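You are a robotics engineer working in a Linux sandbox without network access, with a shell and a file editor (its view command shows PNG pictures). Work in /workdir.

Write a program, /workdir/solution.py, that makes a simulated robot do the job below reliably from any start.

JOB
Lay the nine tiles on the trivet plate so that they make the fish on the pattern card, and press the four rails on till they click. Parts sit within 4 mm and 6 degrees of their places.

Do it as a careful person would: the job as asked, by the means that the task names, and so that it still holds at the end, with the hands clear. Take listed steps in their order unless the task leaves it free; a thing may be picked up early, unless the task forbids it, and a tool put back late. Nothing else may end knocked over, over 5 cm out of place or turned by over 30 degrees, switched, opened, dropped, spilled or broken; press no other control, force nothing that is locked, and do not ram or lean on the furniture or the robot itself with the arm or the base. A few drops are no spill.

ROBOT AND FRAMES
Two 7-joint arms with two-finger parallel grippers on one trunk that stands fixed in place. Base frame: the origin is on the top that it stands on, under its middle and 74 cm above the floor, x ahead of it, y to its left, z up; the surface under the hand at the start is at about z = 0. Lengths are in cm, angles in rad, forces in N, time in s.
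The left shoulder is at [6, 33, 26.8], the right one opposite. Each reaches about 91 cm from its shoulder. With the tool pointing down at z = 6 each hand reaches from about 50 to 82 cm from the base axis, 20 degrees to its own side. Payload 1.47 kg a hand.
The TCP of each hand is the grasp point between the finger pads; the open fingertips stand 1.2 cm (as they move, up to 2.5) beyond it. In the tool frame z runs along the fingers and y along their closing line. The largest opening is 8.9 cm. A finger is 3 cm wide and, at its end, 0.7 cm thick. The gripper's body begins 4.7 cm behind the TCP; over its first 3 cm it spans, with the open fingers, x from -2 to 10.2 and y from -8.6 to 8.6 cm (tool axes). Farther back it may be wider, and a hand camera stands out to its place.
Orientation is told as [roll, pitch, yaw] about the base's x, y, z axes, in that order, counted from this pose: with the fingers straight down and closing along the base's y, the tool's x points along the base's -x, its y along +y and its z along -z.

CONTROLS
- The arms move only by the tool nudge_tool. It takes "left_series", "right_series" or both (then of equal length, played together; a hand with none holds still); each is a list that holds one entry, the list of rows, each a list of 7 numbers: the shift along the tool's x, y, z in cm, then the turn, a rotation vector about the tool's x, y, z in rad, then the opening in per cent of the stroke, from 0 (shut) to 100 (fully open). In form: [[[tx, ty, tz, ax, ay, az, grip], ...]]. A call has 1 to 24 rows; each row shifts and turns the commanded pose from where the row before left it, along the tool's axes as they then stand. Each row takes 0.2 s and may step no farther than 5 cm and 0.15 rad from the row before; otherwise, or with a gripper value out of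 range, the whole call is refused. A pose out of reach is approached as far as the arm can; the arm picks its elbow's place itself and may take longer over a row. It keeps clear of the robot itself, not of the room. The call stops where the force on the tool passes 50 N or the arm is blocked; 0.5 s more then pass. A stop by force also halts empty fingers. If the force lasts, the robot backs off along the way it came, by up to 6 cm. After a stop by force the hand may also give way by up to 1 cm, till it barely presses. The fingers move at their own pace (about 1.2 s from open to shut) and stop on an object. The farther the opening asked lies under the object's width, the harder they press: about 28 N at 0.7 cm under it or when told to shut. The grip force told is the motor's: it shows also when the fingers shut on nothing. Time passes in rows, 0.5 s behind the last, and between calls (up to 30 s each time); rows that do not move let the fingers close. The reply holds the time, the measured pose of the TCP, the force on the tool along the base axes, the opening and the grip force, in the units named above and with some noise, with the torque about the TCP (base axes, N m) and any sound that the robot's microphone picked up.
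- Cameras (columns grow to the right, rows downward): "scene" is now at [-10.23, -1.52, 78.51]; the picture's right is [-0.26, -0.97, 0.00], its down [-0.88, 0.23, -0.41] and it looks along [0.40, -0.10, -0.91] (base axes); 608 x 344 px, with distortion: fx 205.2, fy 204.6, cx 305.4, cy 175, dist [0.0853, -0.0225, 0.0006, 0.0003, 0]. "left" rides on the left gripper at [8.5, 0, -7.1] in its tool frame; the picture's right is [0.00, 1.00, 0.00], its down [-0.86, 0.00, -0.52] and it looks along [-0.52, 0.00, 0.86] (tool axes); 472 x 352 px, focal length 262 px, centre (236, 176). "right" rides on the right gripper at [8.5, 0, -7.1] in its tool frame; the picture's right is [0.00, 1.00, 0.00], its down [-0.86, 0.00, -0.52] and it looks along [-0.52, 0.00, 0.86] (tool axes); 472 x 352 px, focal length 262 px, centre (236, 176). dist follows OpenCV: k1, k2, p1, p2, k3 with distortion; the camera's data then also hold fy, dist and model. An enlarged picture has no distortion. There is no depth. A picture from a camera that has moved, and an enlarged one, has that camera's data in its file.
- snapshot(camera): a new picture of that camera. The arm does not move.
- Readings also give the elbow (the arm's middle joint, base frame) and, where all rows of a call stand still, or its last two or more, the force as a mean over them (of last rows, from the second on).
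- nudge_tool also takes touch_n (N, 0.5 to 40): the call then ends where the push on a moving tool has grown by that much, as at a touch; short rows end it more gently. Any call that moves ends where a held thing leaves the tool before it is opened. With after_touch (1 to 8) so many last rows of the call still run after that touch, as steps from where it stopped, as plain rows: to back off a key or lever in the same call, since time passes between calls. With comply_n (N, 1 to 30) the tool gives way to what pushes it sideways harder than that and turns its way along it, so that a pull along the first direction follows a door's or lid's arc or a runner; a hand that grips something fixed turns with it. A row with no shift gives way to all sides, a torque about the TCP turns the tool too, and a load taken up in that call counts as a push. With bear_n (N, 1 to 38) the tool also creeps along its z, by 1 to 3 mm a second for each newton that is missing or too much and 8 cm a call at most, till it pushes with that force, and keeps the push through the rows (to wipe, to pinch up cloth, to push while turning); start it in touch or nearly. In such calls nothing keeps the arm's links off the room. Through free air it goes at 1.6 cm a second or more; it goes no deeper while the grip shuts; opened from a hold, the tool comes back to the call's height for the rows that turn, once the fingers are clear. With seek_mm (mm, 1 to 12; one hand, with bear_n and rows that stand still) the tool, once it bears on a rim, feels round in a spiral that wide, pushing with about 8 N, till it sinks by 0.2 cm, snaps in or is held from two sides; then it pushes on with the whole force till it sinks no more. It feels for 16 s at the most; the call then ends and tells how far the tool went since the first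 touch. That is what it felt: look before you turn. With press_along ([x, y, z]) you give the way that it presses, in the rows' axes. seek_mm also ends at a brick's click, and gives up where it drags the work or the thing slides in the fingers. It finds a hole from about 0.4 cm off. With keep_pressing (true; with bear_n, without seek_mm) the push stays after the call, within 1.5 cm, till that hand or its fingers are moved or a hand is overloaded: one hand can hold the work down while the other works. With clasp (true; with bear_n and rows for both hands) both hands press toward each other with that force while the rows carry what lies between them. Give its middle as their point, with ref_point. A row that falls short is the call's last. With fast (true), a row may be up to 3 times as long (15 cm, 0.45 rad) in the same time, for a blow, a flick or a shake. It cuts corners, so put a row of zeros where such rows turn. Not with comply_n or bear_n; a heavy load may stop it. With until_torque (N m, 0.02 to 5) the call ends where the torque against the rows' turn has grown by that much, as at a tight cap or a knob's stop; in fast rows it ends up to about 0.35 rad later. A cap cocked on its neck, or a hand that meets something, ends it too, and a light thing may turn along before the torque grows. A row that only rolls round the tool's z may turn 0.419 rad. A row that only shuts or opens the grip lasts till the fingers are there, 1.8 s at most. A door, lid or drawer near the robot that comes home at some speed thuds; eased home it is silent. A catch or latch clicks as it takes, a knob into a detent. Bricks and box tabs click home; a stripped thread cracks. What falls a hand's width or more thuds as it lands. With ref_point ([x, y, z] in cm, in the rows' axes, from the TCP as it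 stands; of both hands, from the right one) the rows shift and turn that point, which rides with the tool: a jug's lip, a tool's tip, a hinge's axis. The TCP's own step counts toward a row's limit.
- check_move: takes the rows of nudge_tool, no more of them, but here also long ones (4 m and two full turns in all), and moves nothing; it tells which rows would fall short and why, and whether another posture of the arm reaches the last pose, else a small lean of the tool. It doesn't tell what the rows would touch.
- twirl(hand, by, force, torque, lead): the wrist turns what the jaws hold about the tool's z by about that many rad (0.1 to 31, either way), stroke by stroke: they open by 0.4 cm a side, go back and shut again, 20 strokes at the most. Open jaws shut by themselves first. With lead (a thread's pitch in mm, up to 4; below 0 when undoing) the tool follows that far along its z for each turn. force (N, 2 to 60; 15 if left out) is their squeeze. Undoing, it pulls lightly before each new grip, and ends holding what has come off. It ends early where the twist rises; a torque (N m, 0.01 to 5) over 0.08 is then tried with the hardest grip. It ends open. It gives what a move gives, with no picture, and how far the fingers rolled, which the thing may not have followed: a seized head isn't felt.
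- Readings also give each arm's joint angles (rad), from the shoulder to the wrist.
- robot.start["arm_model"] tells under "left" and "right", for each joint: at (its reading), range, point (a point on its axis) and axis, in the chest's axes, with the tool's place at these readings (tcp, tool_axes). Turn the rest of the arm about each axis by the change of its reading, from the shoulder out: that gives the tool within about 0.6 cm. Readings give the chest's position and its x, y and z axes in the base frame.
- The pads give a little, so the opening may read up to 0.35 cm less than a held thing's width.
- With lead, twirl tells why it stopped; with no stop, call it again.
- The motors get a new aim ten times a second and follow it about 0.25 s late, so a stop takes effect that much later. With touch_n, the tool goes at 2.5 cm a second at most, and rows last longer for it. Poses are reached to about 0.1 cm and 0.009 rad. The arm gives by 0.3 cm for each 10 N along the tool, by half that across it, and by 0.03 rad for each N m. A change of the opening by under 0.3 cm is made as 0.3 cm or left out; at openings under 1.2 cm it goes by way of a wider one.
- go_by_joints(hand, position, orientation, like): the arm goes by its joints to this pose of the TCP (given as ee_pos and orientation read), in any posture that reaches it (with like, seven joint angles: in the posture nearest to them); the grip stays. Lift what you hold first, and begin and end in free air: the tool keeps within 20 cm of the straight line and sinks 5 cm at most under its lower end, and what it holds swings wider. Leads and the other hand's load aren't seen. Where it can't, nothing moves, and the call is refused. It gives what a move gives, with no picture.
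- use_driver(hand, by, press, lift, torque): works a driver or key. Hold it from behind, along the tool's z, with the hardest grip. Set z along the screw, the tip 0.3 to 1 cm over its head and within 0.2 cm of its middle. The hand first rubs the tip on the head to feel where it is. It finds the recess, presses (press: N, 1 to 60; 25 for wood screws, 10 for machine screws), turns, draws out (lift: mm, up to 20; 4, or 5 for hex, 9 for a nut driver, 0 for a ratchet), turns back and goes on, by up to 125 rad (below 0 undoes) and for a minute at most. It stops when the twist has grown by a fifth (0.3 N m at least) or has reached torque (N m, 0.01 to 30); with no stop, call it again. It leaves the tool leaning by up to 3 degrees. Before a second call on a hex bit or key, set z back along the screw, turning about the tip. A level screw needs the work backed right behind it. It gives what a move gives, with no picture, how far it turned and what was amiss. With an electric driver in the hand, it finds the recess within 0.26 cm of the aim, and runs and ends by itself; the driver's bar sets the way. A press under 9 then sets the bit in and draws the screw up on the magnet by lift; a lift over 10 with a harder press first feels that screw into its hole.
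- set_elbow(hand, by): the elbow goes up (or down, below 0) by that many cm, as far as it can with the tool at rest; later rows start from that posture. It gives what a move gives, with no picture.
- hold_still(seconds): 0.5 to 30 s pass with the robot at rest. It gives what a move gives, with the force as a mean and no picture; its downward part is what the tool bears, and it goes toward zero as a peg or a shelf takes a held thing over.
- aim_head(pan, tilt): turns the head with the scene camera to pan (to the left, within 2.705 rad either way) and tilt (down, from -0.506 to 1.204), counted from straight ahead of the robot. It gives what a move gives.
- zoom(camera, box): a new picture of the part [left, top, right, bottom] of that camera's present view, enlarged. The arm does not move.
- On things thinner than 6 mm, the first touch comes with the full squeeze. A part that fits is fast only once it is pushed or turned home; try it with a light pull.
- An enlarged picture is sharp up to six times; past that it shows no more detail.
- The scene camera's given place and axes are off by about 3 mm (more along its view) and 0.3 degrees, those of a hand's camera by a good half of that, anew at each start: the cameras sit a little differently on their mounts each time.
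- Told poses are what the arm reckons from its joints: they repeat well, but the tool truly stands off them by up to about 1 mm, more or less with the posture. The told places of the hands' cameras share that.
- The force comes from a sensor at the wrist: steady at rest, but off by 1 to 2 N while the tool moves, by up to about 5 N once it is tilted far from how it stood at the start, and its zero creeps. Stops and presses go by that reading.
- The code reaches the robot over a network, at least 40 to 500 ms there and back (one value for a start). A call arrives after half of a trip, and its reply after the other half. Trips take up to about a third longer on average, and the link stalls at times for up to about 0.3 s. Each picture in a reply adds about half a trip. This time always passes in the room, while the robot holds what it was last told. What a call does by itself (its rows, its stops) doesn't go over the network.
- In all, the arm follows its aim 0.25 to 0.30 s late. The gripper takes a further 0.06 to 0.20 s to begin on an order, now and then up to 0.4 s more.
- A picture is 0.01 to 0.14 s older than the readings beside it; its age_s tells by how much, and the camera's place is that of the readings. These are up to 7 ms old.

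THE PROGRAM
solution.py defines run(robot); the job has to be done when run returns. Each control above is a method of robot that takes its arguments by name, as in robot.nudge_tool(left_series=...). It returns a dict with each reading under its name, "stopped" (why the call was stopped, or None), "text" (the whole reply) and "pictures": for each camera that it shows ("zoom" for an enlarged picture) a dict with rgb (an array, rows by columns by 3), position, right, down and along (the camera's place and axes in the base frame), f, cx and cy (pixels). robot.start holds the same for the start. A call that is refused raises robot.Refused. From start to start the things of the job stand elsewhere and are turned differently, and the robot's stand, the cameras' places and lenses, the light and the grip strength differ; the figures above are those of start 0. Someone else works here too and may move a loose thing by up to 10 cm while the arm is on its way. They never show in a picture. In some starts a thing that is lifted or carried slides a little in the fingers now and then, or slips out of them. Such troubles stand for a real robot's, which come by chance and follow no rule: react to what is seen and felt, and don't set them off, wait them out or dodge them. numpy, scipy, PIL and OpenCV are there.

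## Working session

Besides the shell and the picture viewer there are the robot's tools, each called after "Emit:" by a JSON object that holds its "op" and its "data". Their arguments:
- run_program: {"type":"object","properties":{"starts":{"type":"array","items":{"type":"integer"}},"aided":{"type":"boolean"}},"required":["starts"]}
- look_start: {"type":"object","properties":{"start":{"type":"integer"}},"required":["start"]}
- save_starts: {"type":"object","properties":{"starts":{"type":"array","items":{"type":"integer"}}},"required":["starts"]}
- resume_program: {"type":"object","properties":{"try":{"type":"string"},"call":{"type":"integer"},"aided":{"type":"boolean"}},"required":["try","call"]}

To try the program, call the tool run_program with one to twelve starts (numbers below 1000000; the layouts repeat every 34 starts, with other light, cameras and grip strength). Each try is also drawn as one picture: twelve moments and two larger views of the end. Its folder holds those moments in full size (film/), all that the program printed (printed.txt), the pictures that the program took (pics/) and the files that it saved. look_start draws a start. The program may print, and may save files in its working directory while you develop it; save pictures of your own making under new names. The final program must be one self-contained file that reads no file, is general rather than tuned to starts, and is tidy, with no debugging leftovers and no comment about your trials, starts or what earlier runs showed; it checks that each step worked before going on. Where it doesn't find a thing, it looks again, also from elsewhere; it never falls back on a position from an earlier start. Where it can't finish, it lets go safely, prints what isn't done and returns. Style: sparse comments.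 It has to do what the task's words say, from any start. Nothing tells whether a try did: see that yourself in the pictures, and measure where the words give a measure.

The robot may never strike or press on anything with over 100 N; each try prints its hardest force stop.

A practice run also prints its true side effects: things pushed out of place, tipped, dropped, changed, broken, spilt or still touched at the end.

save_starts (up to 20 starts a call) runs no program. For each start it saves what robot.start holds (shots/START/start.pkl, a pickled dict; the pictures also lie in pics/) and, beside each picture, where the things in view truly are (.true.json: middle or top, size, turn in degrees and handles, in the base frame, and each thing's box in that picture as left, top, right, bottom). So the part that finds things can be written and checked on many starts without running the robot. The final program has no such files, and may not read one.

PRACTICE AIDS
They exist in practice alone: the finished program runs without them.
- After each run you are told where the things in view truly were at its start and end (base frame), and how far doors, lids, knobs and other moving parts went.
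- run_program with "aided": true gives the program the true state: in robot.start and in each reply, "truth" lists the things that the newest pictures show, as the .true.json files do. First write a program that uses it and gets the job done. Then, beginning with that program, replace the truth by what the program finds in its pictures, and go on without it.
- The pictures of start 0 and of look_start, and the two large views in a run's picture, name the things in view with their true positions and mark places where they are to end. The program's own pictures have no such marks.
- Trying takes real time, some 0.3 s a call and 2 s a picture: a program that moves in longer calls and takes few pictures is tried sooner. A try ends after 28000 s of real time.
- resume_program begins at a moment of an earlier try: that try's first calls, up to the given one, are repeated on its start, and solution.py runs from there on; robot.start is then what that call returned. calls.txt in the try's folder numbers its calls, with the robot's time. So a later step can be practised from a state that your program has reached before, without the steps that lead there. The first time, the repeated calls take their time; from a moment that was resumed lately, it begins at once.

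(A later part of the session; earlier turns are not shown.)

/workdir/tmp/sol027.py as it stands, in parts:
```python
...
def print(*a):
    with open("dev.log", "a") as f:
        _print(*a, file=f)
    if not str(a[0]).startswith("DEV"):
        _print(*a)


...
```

```bash
cd /workdir && sed -n 1540,2060p solution.py
```

```text
                end_for_end = turn3(np.pi * (other.axes[:, 0] @ part.axes[:, 0] < 0))
                if self.measure_rail(view, part, other.centre, other.axes @ end_for_end):
                    return True
        self.forget(part, part.centre)
        return False

    def sight_plate(self, view, whole):
        """Measures the plate by its edges and by the parts that lie on it; the edges lead if the view holds it whole."""
        fits = [(part, self.fit(view, part, part.centre, part.axes, LEVEL)) for part in self.laid()]
        fits = [(part, *fit) for part, fit in fits if fit]
        marks, pixels = np.zeros((0, 3)), np.zeros((0, 2))
        for part, centre, axes in fits:
            spots = at_height(1.8 * SQUARE if part.rail is None else [(s * RAIL_HOLES[part.rail], 0) for s in (-1, 1)], 0)
            spots = spots[view.sees(centre + spots @ axes.T)]
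            marks = np.vstack([marks, placed(relative(self.plate, part.pose), spots) + LAID_TOP * UP])
            pixels = np.vstack([pixels, view.project(centre + spots @ axes.T)])
        pose, support = fit_plate(view, self.plate)
        if support.min() < (25 if whole else 10) or not whole and len(fits) > 1:
            if not fits and count_pins(view, self.plate) < 2:
                self.lose_plate()
            shifts = [centre[:2] - part.centre[:2] for part, centre, _ in fits] or [np.zeros(2)]
            pose = self.plate + np.r_[np.median(shifts, axis=0), 0]
        pose = register(view, pose, marks, pixels, *((1.0, 0.5) if whole else (0.25, 0.1)))
        self.move_plate(pose)

    def chart(self):
        """Measures where the laid parts lie on the plate; those that are off their places count as loose again."""
        view = self.view_plate(range(4), self.calibrated) or self.view_plate(range(4), HANDS)
        if view is None:
            raise Setback("there is no room to look at the plate")
        self.sight_plate(view, True)
        for part in self.laid():
            if part.rail is not None:
                part.centre, part.axes = self.fit(view, part, part.centre, part.axes, LEVEL) or (part.centre, part.axes)
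            elif all(other.distance(part.centre - UP) > 3.5 for other in self.loose() if self.over_plate(other)):
                part.seat = None
                if self.refind(view, part):
                    self.adopt(part)
        self.charted = True

    def excess(self, tile, outward):
        """How far a laid tile stands out of its cell on one side."""
        corners = placed(relative(self.plate, tile.pose), at_height(TILE_SIDE / 2 * SQUARE, 0))[:, :2]
        return ((corners - tile.seat[:2]) @ outward).max() - TILE_SIDE / 2

    def beside(self, seat):
        """The laid tiles that border on the seat of a tile or rail, as (excess, tile, direction), the worst first."""
        found = []
        for tile in (part for part in self.laid() if part.rail is None):
            if np.abs(seat[:2]).max() == PIN_LINE:
                outward = seat[:2] / PIN_LINE
                borders = tile.seat[:2] @ outward > 0
            else:
                outward = np.round((seat[:2] - tile.seat[:2]) / LAY_PITCH)
                borders = np.abs(outward).sum() == 1
            if borders:
                found.append((self.excess(tile, outward), tile, outward))
        return sorted(found, key=lambda entry: -entry[0])


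class Job:
    def __init__(self, robot):
        self.rig = Rig(robot)
        self.bench = Bench(self.rig)
        self.held = None
        self.trail = []
        self.tries = Counter()

    def takes(self, part, grips, stand_in=None):
        return self.bench.planner.takes(stand_in or part, grips, lambda points: self.bench.distance(points, part))

    def laying_grips(self, part, goal):
        """Upright grips, as deep as the fingers' room at the goal allows."""
        grips = []
        for turn in part.turns:
            deep = part.grip(DEEP, turn)
            tips = fingertips(*tool_for(deep, goal, LAID_TOP), part.width + 0.6, tip_length(part.width))
            roomy = part.rail is None and self.bench.distance(tips, part).min() > 0.2
            grips.append(deep if roomy else part.grip(SHALLOW, turn))
        return grips

    def resting_places(self, part):
        """Free poses on the open table, the likeliest first."""
        bench = self.bench
        yaws = part.pose[2] + np.arange(1 if part.rail is None else 4) * np.pi / 4
        poses = np.array(list(itertools.product(range(18, 62, 3), range(-48, 49, 3), yaws)))
        poses = poses[bench.off_table(poses) < 0]
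        rims = np.array([placed(pose, part.rim()) for pose in poses])
        free = bench.distance(rims.reshape(-1, 3) + 0.5 * UP, part).reshape(len(poses), -1).min(1) - 3 * part.on_edge
        room = np.minimum(bench.room.fixed_distance(rims).min(1), 18)
        cost = 0.05 * np.linalg.norm(poses[:, :2] - part.centre[:2], axis=1) - room - np.minimum(free, 4)
        chosen = []
        for i in np.argsort(cost):
            if free[i] > 2.0 and all(np.linalg.norm(poses[i, :2] - c[:2]) > 8 for c in chosen):
                chosen.append(poses[i])
        return chosen[:12]

    def staging_plan(self, part, goals, least):
        """A plan that brings the part to a place from where it is easier to lay, or None."""
        planner = self.bench.planner
        takes = self.takes(part, part.any_grips())
        takes = sorted(takes, key=lambda take: take.cost + 3 * max(2.5 - take.margin, 0))[:60]
        best = None
        for pose in self.resting_places(part) if takes else []:
            stand_in = Part(np.r_[pose[:2], THICKNESS], turn3(pose[2]), part.tile, part.rail)
            onward = planner.plans(stand_in, self.takes(part, self.laying_grips(stand_in, goals[0]), stand_in), goals, LAID_TOP)
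            if not onward or onward[0].margin < least:
                continue
            there = planner.routes(part, takes, [pose + [0, 0, turn] for turn in part.turns], part.thickness)
            if there and there[0].margin > least:
                best, least = there[0], min(there[0].margin, onward[0].margin) + 0.3
                if least > min(2.0, max(take.margin for take in takes)):
                    break
        return best

    def choose_plan(self, part, goals):
        """A plan that leads to one of the goals, or to a better place where that is tight; or None."""
        flat = part.lies_on(0) and not part.on_edge and not self.bench.over_plate(part)
        takes = self.takes(part, self.laying_grips(part, goals[0])) if flat else []
        plan = next(iter(self.bench.planner.routes(part, takes, goals, LAID_TOP) if takes else []), None)
        staging = None
        if plan is None or plan.margin < 1.5:
            staging = self.staging_plan(part, goals, -0.3 if plan is None else plan.margin + 0.4)
        elif plan.cost > 6:
            staging = self.staging_plan(part, goals, 1.5)
            staging = staging if staging and staging.cost < plan.cost - 2 else None
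        return staging or plan

    def fetch(self, part):
        """Carries a part over its seat and gives that seat; or only to a better place, and gives None."""
        bench = self.bench
        seats = bench.seats(part)
        goals = [compose(bench.plate, seat) for seat in seats]
        plan = self.choose_plan(part, goals)
        misses = sum(np.linalg.norm(at[:2] - part.centre[:2]) < 1.5 for _, at, _ in bench.planner.missed)
        if (plan is None or plan.margin < 0.7 or misses > 2) and self.drag(part):
            return None
        if plan is None:
            bench.forget(part, part.centre)
            raise Setback(f"no way was found to bring {part.name} to its place")
        if not self.take(part, plan):
            return None
        self.carry(plan)
        seat = next((seat for seat, goal in zip(seats, goals) if goal is plan.goal), None)
        if seat is None:
            self.put_down(plan.goal)
        return seat

    def holds(self):
        part, hand, _ = self.held
        return abs(self.rig.opening(hand) - part.width + 0.1) < 0.45

    def check_hold(self):
        if not self.holds():
            raise Setback(f"{self.held[0].name} is not in the fingers")

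    def approach(self, part, plan, opening):
        """Hovers over a part and measures it anew; False if it lies too far from where the plan has it."""
        rig, bench, hand = self.rig, self.bench, plan.hand
        if hand not in bench.calibrated:
            bench.calibrate(hand)
        bench.use(hand)
        bench.planner.missed.append((hand, *part.tool(plan.grip)))
        rig.set_opening(hand, opening)
        rig.travel(hand, plan.hover)
        centre, axes, width = part.centre, part.axes, part.width
        if not bench.refind(rig.look(hand), part):
            raise Setback(f"{part.name} is not where it was seen")
        shift, turn = part.centre - centre, Rotation.from_matrix(part.axes @ axes.T).magnitude()
        near = np.linalg.norm(shift) < np.clip(plan.margin, 0.4, 1.8) and abs(shift[2]) < 0.3 and turn < 0.1
        if near or np.linalg.norm(shift[:2]) > 0.4:
            bench.planner.missed.pop()
        return not bench.adopt(part) and near and width == part.width

    def way_out(self, part):
        """The short straight shift that gives a part the most room, or None."""
        bench = self.bench
        ways = np.array([length * unit(a) for length in (0, 2, 3.5, 5.5) for a in np.arange(16) * np.pi / 8])
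        rim = part.centre + part.rim() @ part.axes.T - 0.5 * UP
        rims = rim + at_height(np.linspace(0, ways, 5), 0)[:, :, None]
        free = bench.distance(rims.reshape(-1, 3), part).reshape(rims.shape[:3]).min(-1)
        room = bench.room.fixed_distance(rims).min(-1)
        gain = np.minimum(room[-1], 8) + 3 * np.minimum(free[-1], 2) - 0.1 * np.linalg.norm(ways, axis=1)
        blocked = np.minimum(free, room).min(0) < min(free[0, 0], room[0, 0], 0.6) - 0.15
        gain[blocked | (bench.off_table(part.centre[:2] + ways) > max(bench.off_table(part.centre), 0) + 1.5)] = -np.inf
        return ways[gain.argmax()] if gain.max() > gain[0] + 0.7 else None

    def drag(self, part):
        """Draws a part that is hard to get round into the open, with the fingertips on its top. False if that is no use."""
        rig, bench = self.rig, self.bench
        way = None if part.on_edge else self.way_out(part)
        plan = way is not None and bench.planner.drag(part, way)
        if not plan:
            return False
        openings = [o for o in (5, 3.5, 2) if bench.planner.margins(plan.hand, plan.hover, o)[0] > min(plan.margin, 1)]
        if self.approach(part, plan, max(openings, default=0)):
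            hand, (p, R) = plan.hand, part.tool(plan.grip)
            bench.planner.missed.append((hand, p, R))
            rig.set_opening(hand, 0)
            rig.glide(hand, [(p + 1.2 * UP, R)])
            if rig.feel(hand, -1.8 * UP):
                rig.bear(hand, 7, rig.rows(hand, [(rig.pose(hand)[0] + np.r_[way, 0], R)], 0.3))
                part.centre = part.centre + np.r_[way, 0]
                bench.charted &= not bench.over_plate(part)
            rig.shift(hand, 3 * UP, 1.0)
        return True

    def take(self, part, plan):
        """Grips a part; False if it lies too far from where the plan has it."""
        rig, bench, hand, width = self.rig, self.bench, plan.hand, part.width
        if not self.approach(part, plan, width + 1.1):
            return False
        p, R = part.tool(plan.grip)
        bench.planner.missed.append((hand, p, R))
        if bench.distance(fingertips(p, R, width + 1.1, tip_length(width)), part).min() < 0.15:
            rig.set_opening(hand, width + 0.6)
        rig.glide(hand, [(p - 3 * R[:, 2], R), (p - 1.4 * R[:, 2], R)])
        rig.feel(hand, p - rig.pose(hand)[0])
        at, axes = rig.pose(hand)
        if at[2] > p[2] + 0.35:
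            raise Setback(f"the fingers did not get down round {part.name}")
        self.held = part, hand, Grip(part.axes.T @ (at - part.centre), part.axes.T @ axes)
        self.trail = [(at, axes)]
        rig.set_opening(hand, width - 0.8)
        self.check_hold()
        bench.planner.missed.pop()
        return True

    def carry(self, plan):
        part, hand, _ = self.held
        p, R = self.trail[0]
        way = carry_way(part.pose, plan.goal, plan.spin, plan.bend)
        tops = np.maximum(CARRY_GAP + part.thickness, part.centre[2] + 2.2 - 0.2 * np.arange(len(way)))
        tops[-1] = CARRY_GAP + part.thickness
        self.trail += [(p + 1.5 * UP, R), *zip(*tool_for(plan.grip, way, tops))]
        stopped = self.rig.glide(hand, self.trail[1:])
        self.check_hold()
        if stopped or np.linalg.norm(self.rig.pose(hand)[0] - self.trail[-1][0]) > 1.0:
            raise Setback(f"{part.name} could not be carried: {stopped}")

    def let_go(self):
        part, hand, _ = self.held
        self.rig.set_opening(hand, max(part.width, self.rig.opening(hand)) + 0.6)
        self.held = None
        p, R = self.rig.pose(hand)
        self.rig.glide(hand, [(p - 1.5 * R[:, 2], R), (p - 1.5 * R[:, 2] + 3.5 * UP, R)])

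    def tipping_pose(self, pose):
        """The tool's pose that leans a rail on edge past its tipping point, and where the rail then comes to lie."""
        part, hand, grip = self.held
        options = []
        for side in (-1, 1):
            edge = np.array([0, side * THICKNESS / 2, -RAIL_WIDTH])
            axes = turn3(pose[2]) @ Rotation.from_rotvec([-side * 0.68, 0, 0]).as_matrix()
            p, R = placed(pose, edge * [1, 1, 0] + UP) + axes @ (grip.offset - edge), axes @ grip.axes
            q, reached = self.rig.room.arms[hand].inverse(self.rig.room.joints[hand][None], p, R, 20)
            margin = self.bench.planner.margins(hand, q, part.width)[0] if reached[0] else -1
            options.append((margin, (p, R), compose(pose, (0, side * (THICKNESS + RAIL_WIDTH) / 2, 0))))
        margin, tool, landing = max(options, key=lambda option: option[0])
        if margin < 0.3:
            raise Setback("there is no room to lay a rail flat")
        return tool, landing

    def put_down(self, pose):
        part, hand, grip = self.held
        tool = tool_for(grip, pose, THICKNESS + 1.5)
        if part.on_edge:
            tool, pose = self.tipping_pose(pose)
        self.rig.glide(hand, [tool])
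        self.rig.feel(hand, -1.9 * UP)
        self.check_hold()
        self.let_go()
        part.on_edge = False
        part.lay(pose, THICKNESS)

    def recover(self):
        """Empties the hand after a setback: what it still holds goes back the way it came."""
        if self.held is None:
            return
        rig, (part, hand, grip) = self.rig, self.held
        if self.holds() and len(self.trail) > 1:
            p, R = rig.pose(hand)
            k = np.argmin([np.linalg.norm(at - p) + 5 * np.linalg.norm(axes - R) for at, axes in self.trail[1:]]) + 1
            rig.glide(hand, [(np.r_[p[:2], self.trail[k][0][2]], R), *self.trail[k:0:-1]])
        kept = self.holds()
        if kept or rig.opening(hand) > part.width - 0.5:
            rig.feel(hand, (tip_length(part.width) + 0.1 - rig.pose(hand)[0][2]) * UP)
        else:
            rig.shift(hand, 1.5 * UP)
        p, R = rig.pose(hand)
        self.let_go()
        if not kept or np.linalg.norm(p - self.trail[0][0]) > 1:
            self.bench.forget(part, p - R @ grip.axes.T @ grip.offset)
            self.bench.charted = not self.bench.laid()

    def sight_held(self):
        """Measures the plate and the part in the fingers in one picture. Gives the grip as it truly is."""
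        bench, (part, hand, grip) = self.bench, self.held
        view = self.rig.look(hand)
        p, R = view.tool
        axes = R @ grip.axes.T
        centre = p - axes @ grip.offset
        whole = view.open.copy()
        view.hide(box_corners(centre, axes, np.r_[-part.half - 0.3, -THICKNESS], np.r_[part.half + 0.3, 0.1]))
        bench.sight_plate(view, False)
        view.open = whole
        fit = bench.fit(view, part, centre, axes, ANYHOW, 0.75)
        if fit is None and part.rail is None:
            fit = bench.finder.search(view, part.tile, centre[:2], 3)
        if fit is None or fit[1][2, 2] < np.cos(0.2):
            raise Setback(f"{part.name} does not sit well in the fingers")
        if fit[1][2, 2] > np.cos(0.06):
            level = turn3(flat_pose(*fit[:2])[2])
            if part.rail is not None and abs(fit[0][2] - centre[2]) < 0.45:
                fit = bench.fit(view, part, view.on_level(view.project(fit[0]), centre[2]), level, LEVEL) or fit
            else:
                fit = bench.fit(view, part, fit[0], level, RAISED, 0.75) or fit
        centre, axes = fit[:2]
        seen = Grip(axes.T @ (p - centre), axes.T @ R)
        self.held = part, hand, seen
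        return seen

    def lower(self, pose):
        """Lowers the held part over a pose on the plate till it touches. Gives how far it then stands above its seat."""
        rig, (_, hand, grip) = self.rig, self.held
        above = tool_for(grip, compose(self.bench.plate, pose), LAID_TOP + THICKNESS + 0.35)
        rig.glide(hand, [(np.r_[above[0][:2], max(rig.pose(hand)[0][2] - 0.3, above[0][2])], above[1]), above], 1.0)
        rig.settle(hand, *above)
        self.check_hold()
        rig.feel(hand, -(THICKNESS + 0.8) * UP)
        self.check_hold()
        p, R = rig.pose(hand)
        return (p - R @ grip.axes.T @ grip.offset)[2] - LAID_TOP

    def lay_tile(self, part):
        """Lowers a tile a little outside its cell and slides it up to its neighbours."""
        rig, bench = self.rig, self.bench
        cell = self.fetch(part)
        if cell is None:
            return
        grip, hand = self.sight_held(), self.held[1]
        bench.charted = False
        outside = cell + np.r_[0.42 * CELLS[part.tile], 0]
        height = self.lower(outside)
        if height > THICKNESS - 0.2:
            raise Setback(f"{part.name} came down on something")
        way = [tool_for(grip, compose(bench.plate, pose), LAID_TOP + height + 0.13) for pose in (outside, cell)]
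        rig.glide(hand, way, 0.15)
        rig.settle(hand, *way[1])
        self.let_go()
        part.lay(compose(bench.plate, cell), LAID_TOP)
        part.seat = cell

    def touch(self, part, opening):
        """Sets the fingertips on a laid part. Gives the hand and the height of the touch above a seated top."""
        spot = part.centre
        hand = self.bench.reach([(spot + 6 * UP, tool_axes(part.pose[2] + turn)) for turn in part.turns], 0.7, opening, drop=3.8)
        if hand is None:
            raise Setback(f"{part.name} is out of reach")
        self.rig.glide(hand, [(spot + (tip_length(opening) + 1.5) * UP, self.rig.pose(hand)[1])])
        self.rig.feel(hand, -2.0 * UP)
        return hand, self.rig.pose(hand)[0][2] - tip_length(opening) - LAID_TOP

    def push_tile(self, part, outward, deeper):
        """Pushes a laid tile back into its cell from one side, with the narrow sides of the fingers."""
        rig, bench = self.rig, self.bench
        across = outward[::-1]
        middle = (part.seat[:2] @ outward + TILE_SIDE / 2 + FINGER_HALF) * outward
        middle += relative(bench.plate, part.pose)[:2] @ across * across
        start = bench.excess(part, outward) + 0.35

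        def pose(out, side):
            return compose(bench.plate, np.r_[middle + out * outward + side * across, np.arctan2(*outward[::-1])])

        def room(side, opening):
            tips = [fingertips(np.r_[at[:2], PLATE_TOP + 0.5], tool_axes(at[2]), opening, 0) for at in (pose(start, side), pose(0.5, side))]
            return min(bench.distance(np.vstack(tips), part).min(), 0.4) + 0.03 * (opening - abs(side))

        side, opening = max(itertools.product(np.linspace(-0.6, 0.6, 13), (2.8, 2.0, 1.3)), key=lambda way: room(*way))
        level, over = PLATE_TOP + 0.5 + tip_length(opening), pose(start, side)
        hovers = [(np.r_[over[:2], level + 4.5], tool_axes(over[2] + turn)) for turn in (0, np.pi)]
        hand = room(side, opening) > 0.2 and bench.reach(hovers, 0.7, opening, drop=4.5)
        if not hand:
            raise Setback(f"there is no room to push {part.name}")
        bench.charted = False
        bench.sight_plate(rig.look(hand), False)
        R = rig.pose(hand)[1]
        begin, end = (np.r_[pose(out, side)[:2], level] for out in (start, -deeper))
        rig.glide(hand, [(begin + 1.2 * UP, R)])
        rig.settle(hand, begin + 1.2 * UP, R)
        if not rig.feel(hand, -1.2 * UP):
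            rig.glide(hand, [(end, R)], 0.1, touch_n=6)
        rig.glide(hand, [(np.r_[begin[:2], rig.pose(hand)[0][2]], R), (begin + 3 * UP, R)], 0.6)

    def set_rail(self, part):
        """Lowers a rail onto its pins, a hair outside so that it misses what lies there already."""
        bench = self.bench
        seat = self.fetch(part)
        if seat is None:
            return
        outward = seat[:2] / PIN_LINE
        bias = np.clip(bench.beside(seat)[0][0], (0.06, 0.1)[part.rail], 0.1)
        for out, along in ((0, 0), (0.07, 0), (-0.07, 0), (0.13, 0), (0.03, 0.1), (0.03, -0.1)):
            self.sight_held()
            self.rig.heard_click = False
            height = self.lower(seat + np.r_[(bias + out) * outward + along * unit(seat[2]), 0])
            if height < THICKNESS - 0.2:
                self.let_go()
                part.lay(compose(bench.plate, seat), LAID_TOP)
                part.seat = seat
                return
            self.rig.shift(self.held[1], (CARRY_GAP - PLATE_TOP - height) * UP, 1.0)
        bench.charted = False
        raise Setback(f"{part.name} does not go onto its pins")

    def press_rail(self, part):
        """Presses a rail till it snaps home; failing that, compares its top with the tiles'."""
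        rig, bench = self.rig, self.bench
        hand, start = self.touch(part, 0.0)
        if not -0.4 < start < 0.8:
            part.seat = None
            bench.forget(part, part.centre)
            raise Setback(f"{part.name} does not sit on its pins")
        for force in (8, 16, 24, 30, 36):
            rig.nudge(hand, [[0] * 7] * 5, bear_n=force, comply_n=4)
            if rig.heard_click and force >= 24:
                break
        part.clicked, rig.heard_click = rig.heard_click, False
        end = rig.pose(hand)[0][2] - tip_length(0) - LAID_TOP
        rig.shift(hand, 2.5 * UP, 1.0)
        bench.charted = False
        if not part.clicked:
            beside = min((tile for tile in bench.laid() if tile.rail is None), key=lambda t: np.linalg.norm(t.centre - part.centre))
            other, level = self.touch(beside, 0.0)
            part.clicked = other == hand and end < level + 0.04
            rig.shift(other, 2.5 * UP, 1.0)

    def pushes(self, seat, limit):
        """Steps that push back the tiles which stand too far into the room of the next part."""
        for excess, tile, outward in self.bench.beside(seat):
            what = "push", tile.tile, *outward
            if excess > limit:
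                yield what, 6, self.push_tile, (tile, outward, min(0.02 + 0.05 * self.tries[what], 0.15))

    def steps(self):
        """What is to be done, the most pressing first, as (what, how often it may be tried, step, arguments)."""
        bench = self.bench
        if bench.finder is None:
            yield "card", 3, bench.read_card, ()
            return
        if bench.missing():
            yield ("survey", len(bench.laid())), 12, bench.survey, ()
        if not bench.plate_known:
            return
        if not bench.charted:
            yield ("chart", len(bench.laid())), 40, bench.chart, ()
        for part in sorted(filter(bench.over_plate, bench.loose()), key=lambda part: -part.centre[2]):
            yield ("clear", part.name, len(bench.laid())), 10, self.fetch, (part,)
        for index in TILE_ORDER:
            part = bench.tile(index)
            if part is not None and part.seat is None:
                yield from self.pushes(cell_of(part), 0.24)
                yield ("lay", index), 16, self.lay_tile, (part,)
        for number, (kind, seat) in enumerate(SEATS) if sum(part.rail is None for part in bench.laid()) == 9 else ():
            part = bench.rail_on(seat)
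            spare = [rail for rail in bench.loose() if rail.rail == kind]
            if part is not None and not part.clicked:
                yield ("press", number), 4, self.press_rail, (part,)
            elif part is None and spare:
                goal = compose(bench.plate, seat)[:2]
                part = min(spare, key=lambda rail: np.linalg.norm(rail.centre[:2] - goal))
                yield from self.pushes(seat, 0.11 if self.tries["set", number] < 3 else 0.04)
                yield ("set", number), 16, self.set_rail, (part,)

    def work(self):
        while True:
            chosen = next((step for step in self.steps() if self.tries[step[0]] < step[1]), None)
            if chosen is None:
                return
            what, _, step, arguments = chosen
            self.tries[what] += 1
            try:
                step(*arguments)
            except (Setback, ValueError, cv2.error) as setback:
                print(f"Setback: {setback}.")
                self.recover()

    def undone(self):
        bench = self.bench
        left = []
        for index in range(9):
            part = bench.tile(index)
            if part is None or part.seat is None:
                left.append(f"tile {index + 1} is not laid")
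            elif (np.abs(relative(bench.plate, part.pose) - part.seat) > (0.35, 0.35, 0.09)).any():
                left.append(f"tile {index + 1} lies off its place")
        rails = sum(part.clicked for part in bench.laid())
        return left + ([f"{4 - rails} of the rails are not pressed on"] if rails < 4 else [])

    def withdraw(self):
        if self.held:
            self.let_go()
        if self.bench.room.card is not None:
            self.bench.use(None)

    def run(self):
        for stage in (self.work, self.withdraw):
            try:
                stage()
            except Setback as setback:
                print(f"Stopped: {setback}.")
        left = self.undone()
        print(f"Not done: {'; '.join(left)}." if left else "The fish is laid and the four rails are pressed on.")


def run(robot):
    Job(robot).run()
```

```bash
cd /workdir && cat > dev/unused.py <<'EOF'
import ast,re,collections
src=open('/workdir/solution.py').read()
t=ast.parse(src)
names=collections.Counter(re.findall(r'[A-Za-z_][A-Za-z_0-9]*',src))
defs=set()
for n in ast.walk(t):
    if isinstance(n,(ast.FunctionDef,ast.ClassDef)): defs.add(n.name)
    if isinstance(n,(ast.Import,ast.ImportFrom)):
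        for a in n.names: defs.add(a.asname or a.name)
    if isinstance(n,ast.Attribute) and isinstance(n.ctx,ast.Store): defs.add(n.attr)
for n in t.body:
    if isinstance(n,ast.Assign):
        for x in ast.walk(n):
            if isinstance(x,ast.Name) and isinstance(x.ctx,ast.Store): defs.add(x.id)
print('once:',[d for d in defs if names[d]<2])
for f in ast.walk(t):
    if isinstance(f,ast.FunctionDef):
        st={x.id for x in ast.walk(f) if isinstance(x,ast.Name) and isinstance(x.ctx,ast.Store)}|{a.arg for a in f.args.args}
        ld={x.id for x in ast.walk(f) if isinstance(x,ast.Name) and isinstance(x.ctx,ast.Load)}
        u=st-ld-{'_','self'}
        if u: print(f.name,f.lineno,u)
import builtins
top={x.id for x in ast.walk(t) if isinstance(x,ast.Name) and isinstance(x.ctx,ast.Store)}|defs|{a.arg for f in ast.walk(t) if isinstance(f,(ast.FunctionDef,ast.Lambda)) for a in f.args.args+([f.args.kwarg] if f.args.kwarg else [])}|{h.name for h in ast.walk(t) if isinstance(h,ast.ExceptHandler)}
print('undefined:',{x.id for x in ast.walk(t) if isinstance(x,ast.Name) and x.id not in top and not hasattr(builtins,x.id)})
print('max line',max(len(l) for l in src.splitlines()))
EOF
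python dev/unused.py; grep -n "open(\|print(\|truth" solution.py; grep -n "# DEV" src/*.py | wc -l; cp solution.py tmp/final_a.py
```

```text
once: []
undefined: set()
max line 140
335:    def footprint(self):
572:        pixels, places = view.plan_view(THICKNESS, 4, *view.footprint())
635:    pixels, places = view.plan_view(top, scale, *view.footprint())
636:    blur = max(0.08 / view.pixel_size(np.r_[view.footprint()[0], top]), 0.3)
686:    pixels, places = view.plan_view(1.5, scale, *view.footprint())
781:    pixels, places = view.plan_view(PLATE_TOP, scale, *view.footprint())
2024:                print(f"Setback: {setback}.")
2050:                print(f"Stopped: {setback}.")
2052:        print(f"Not done: {'; '.join(left)}." if left else "The fish is laid and the four rails are pressed on.")
29
```

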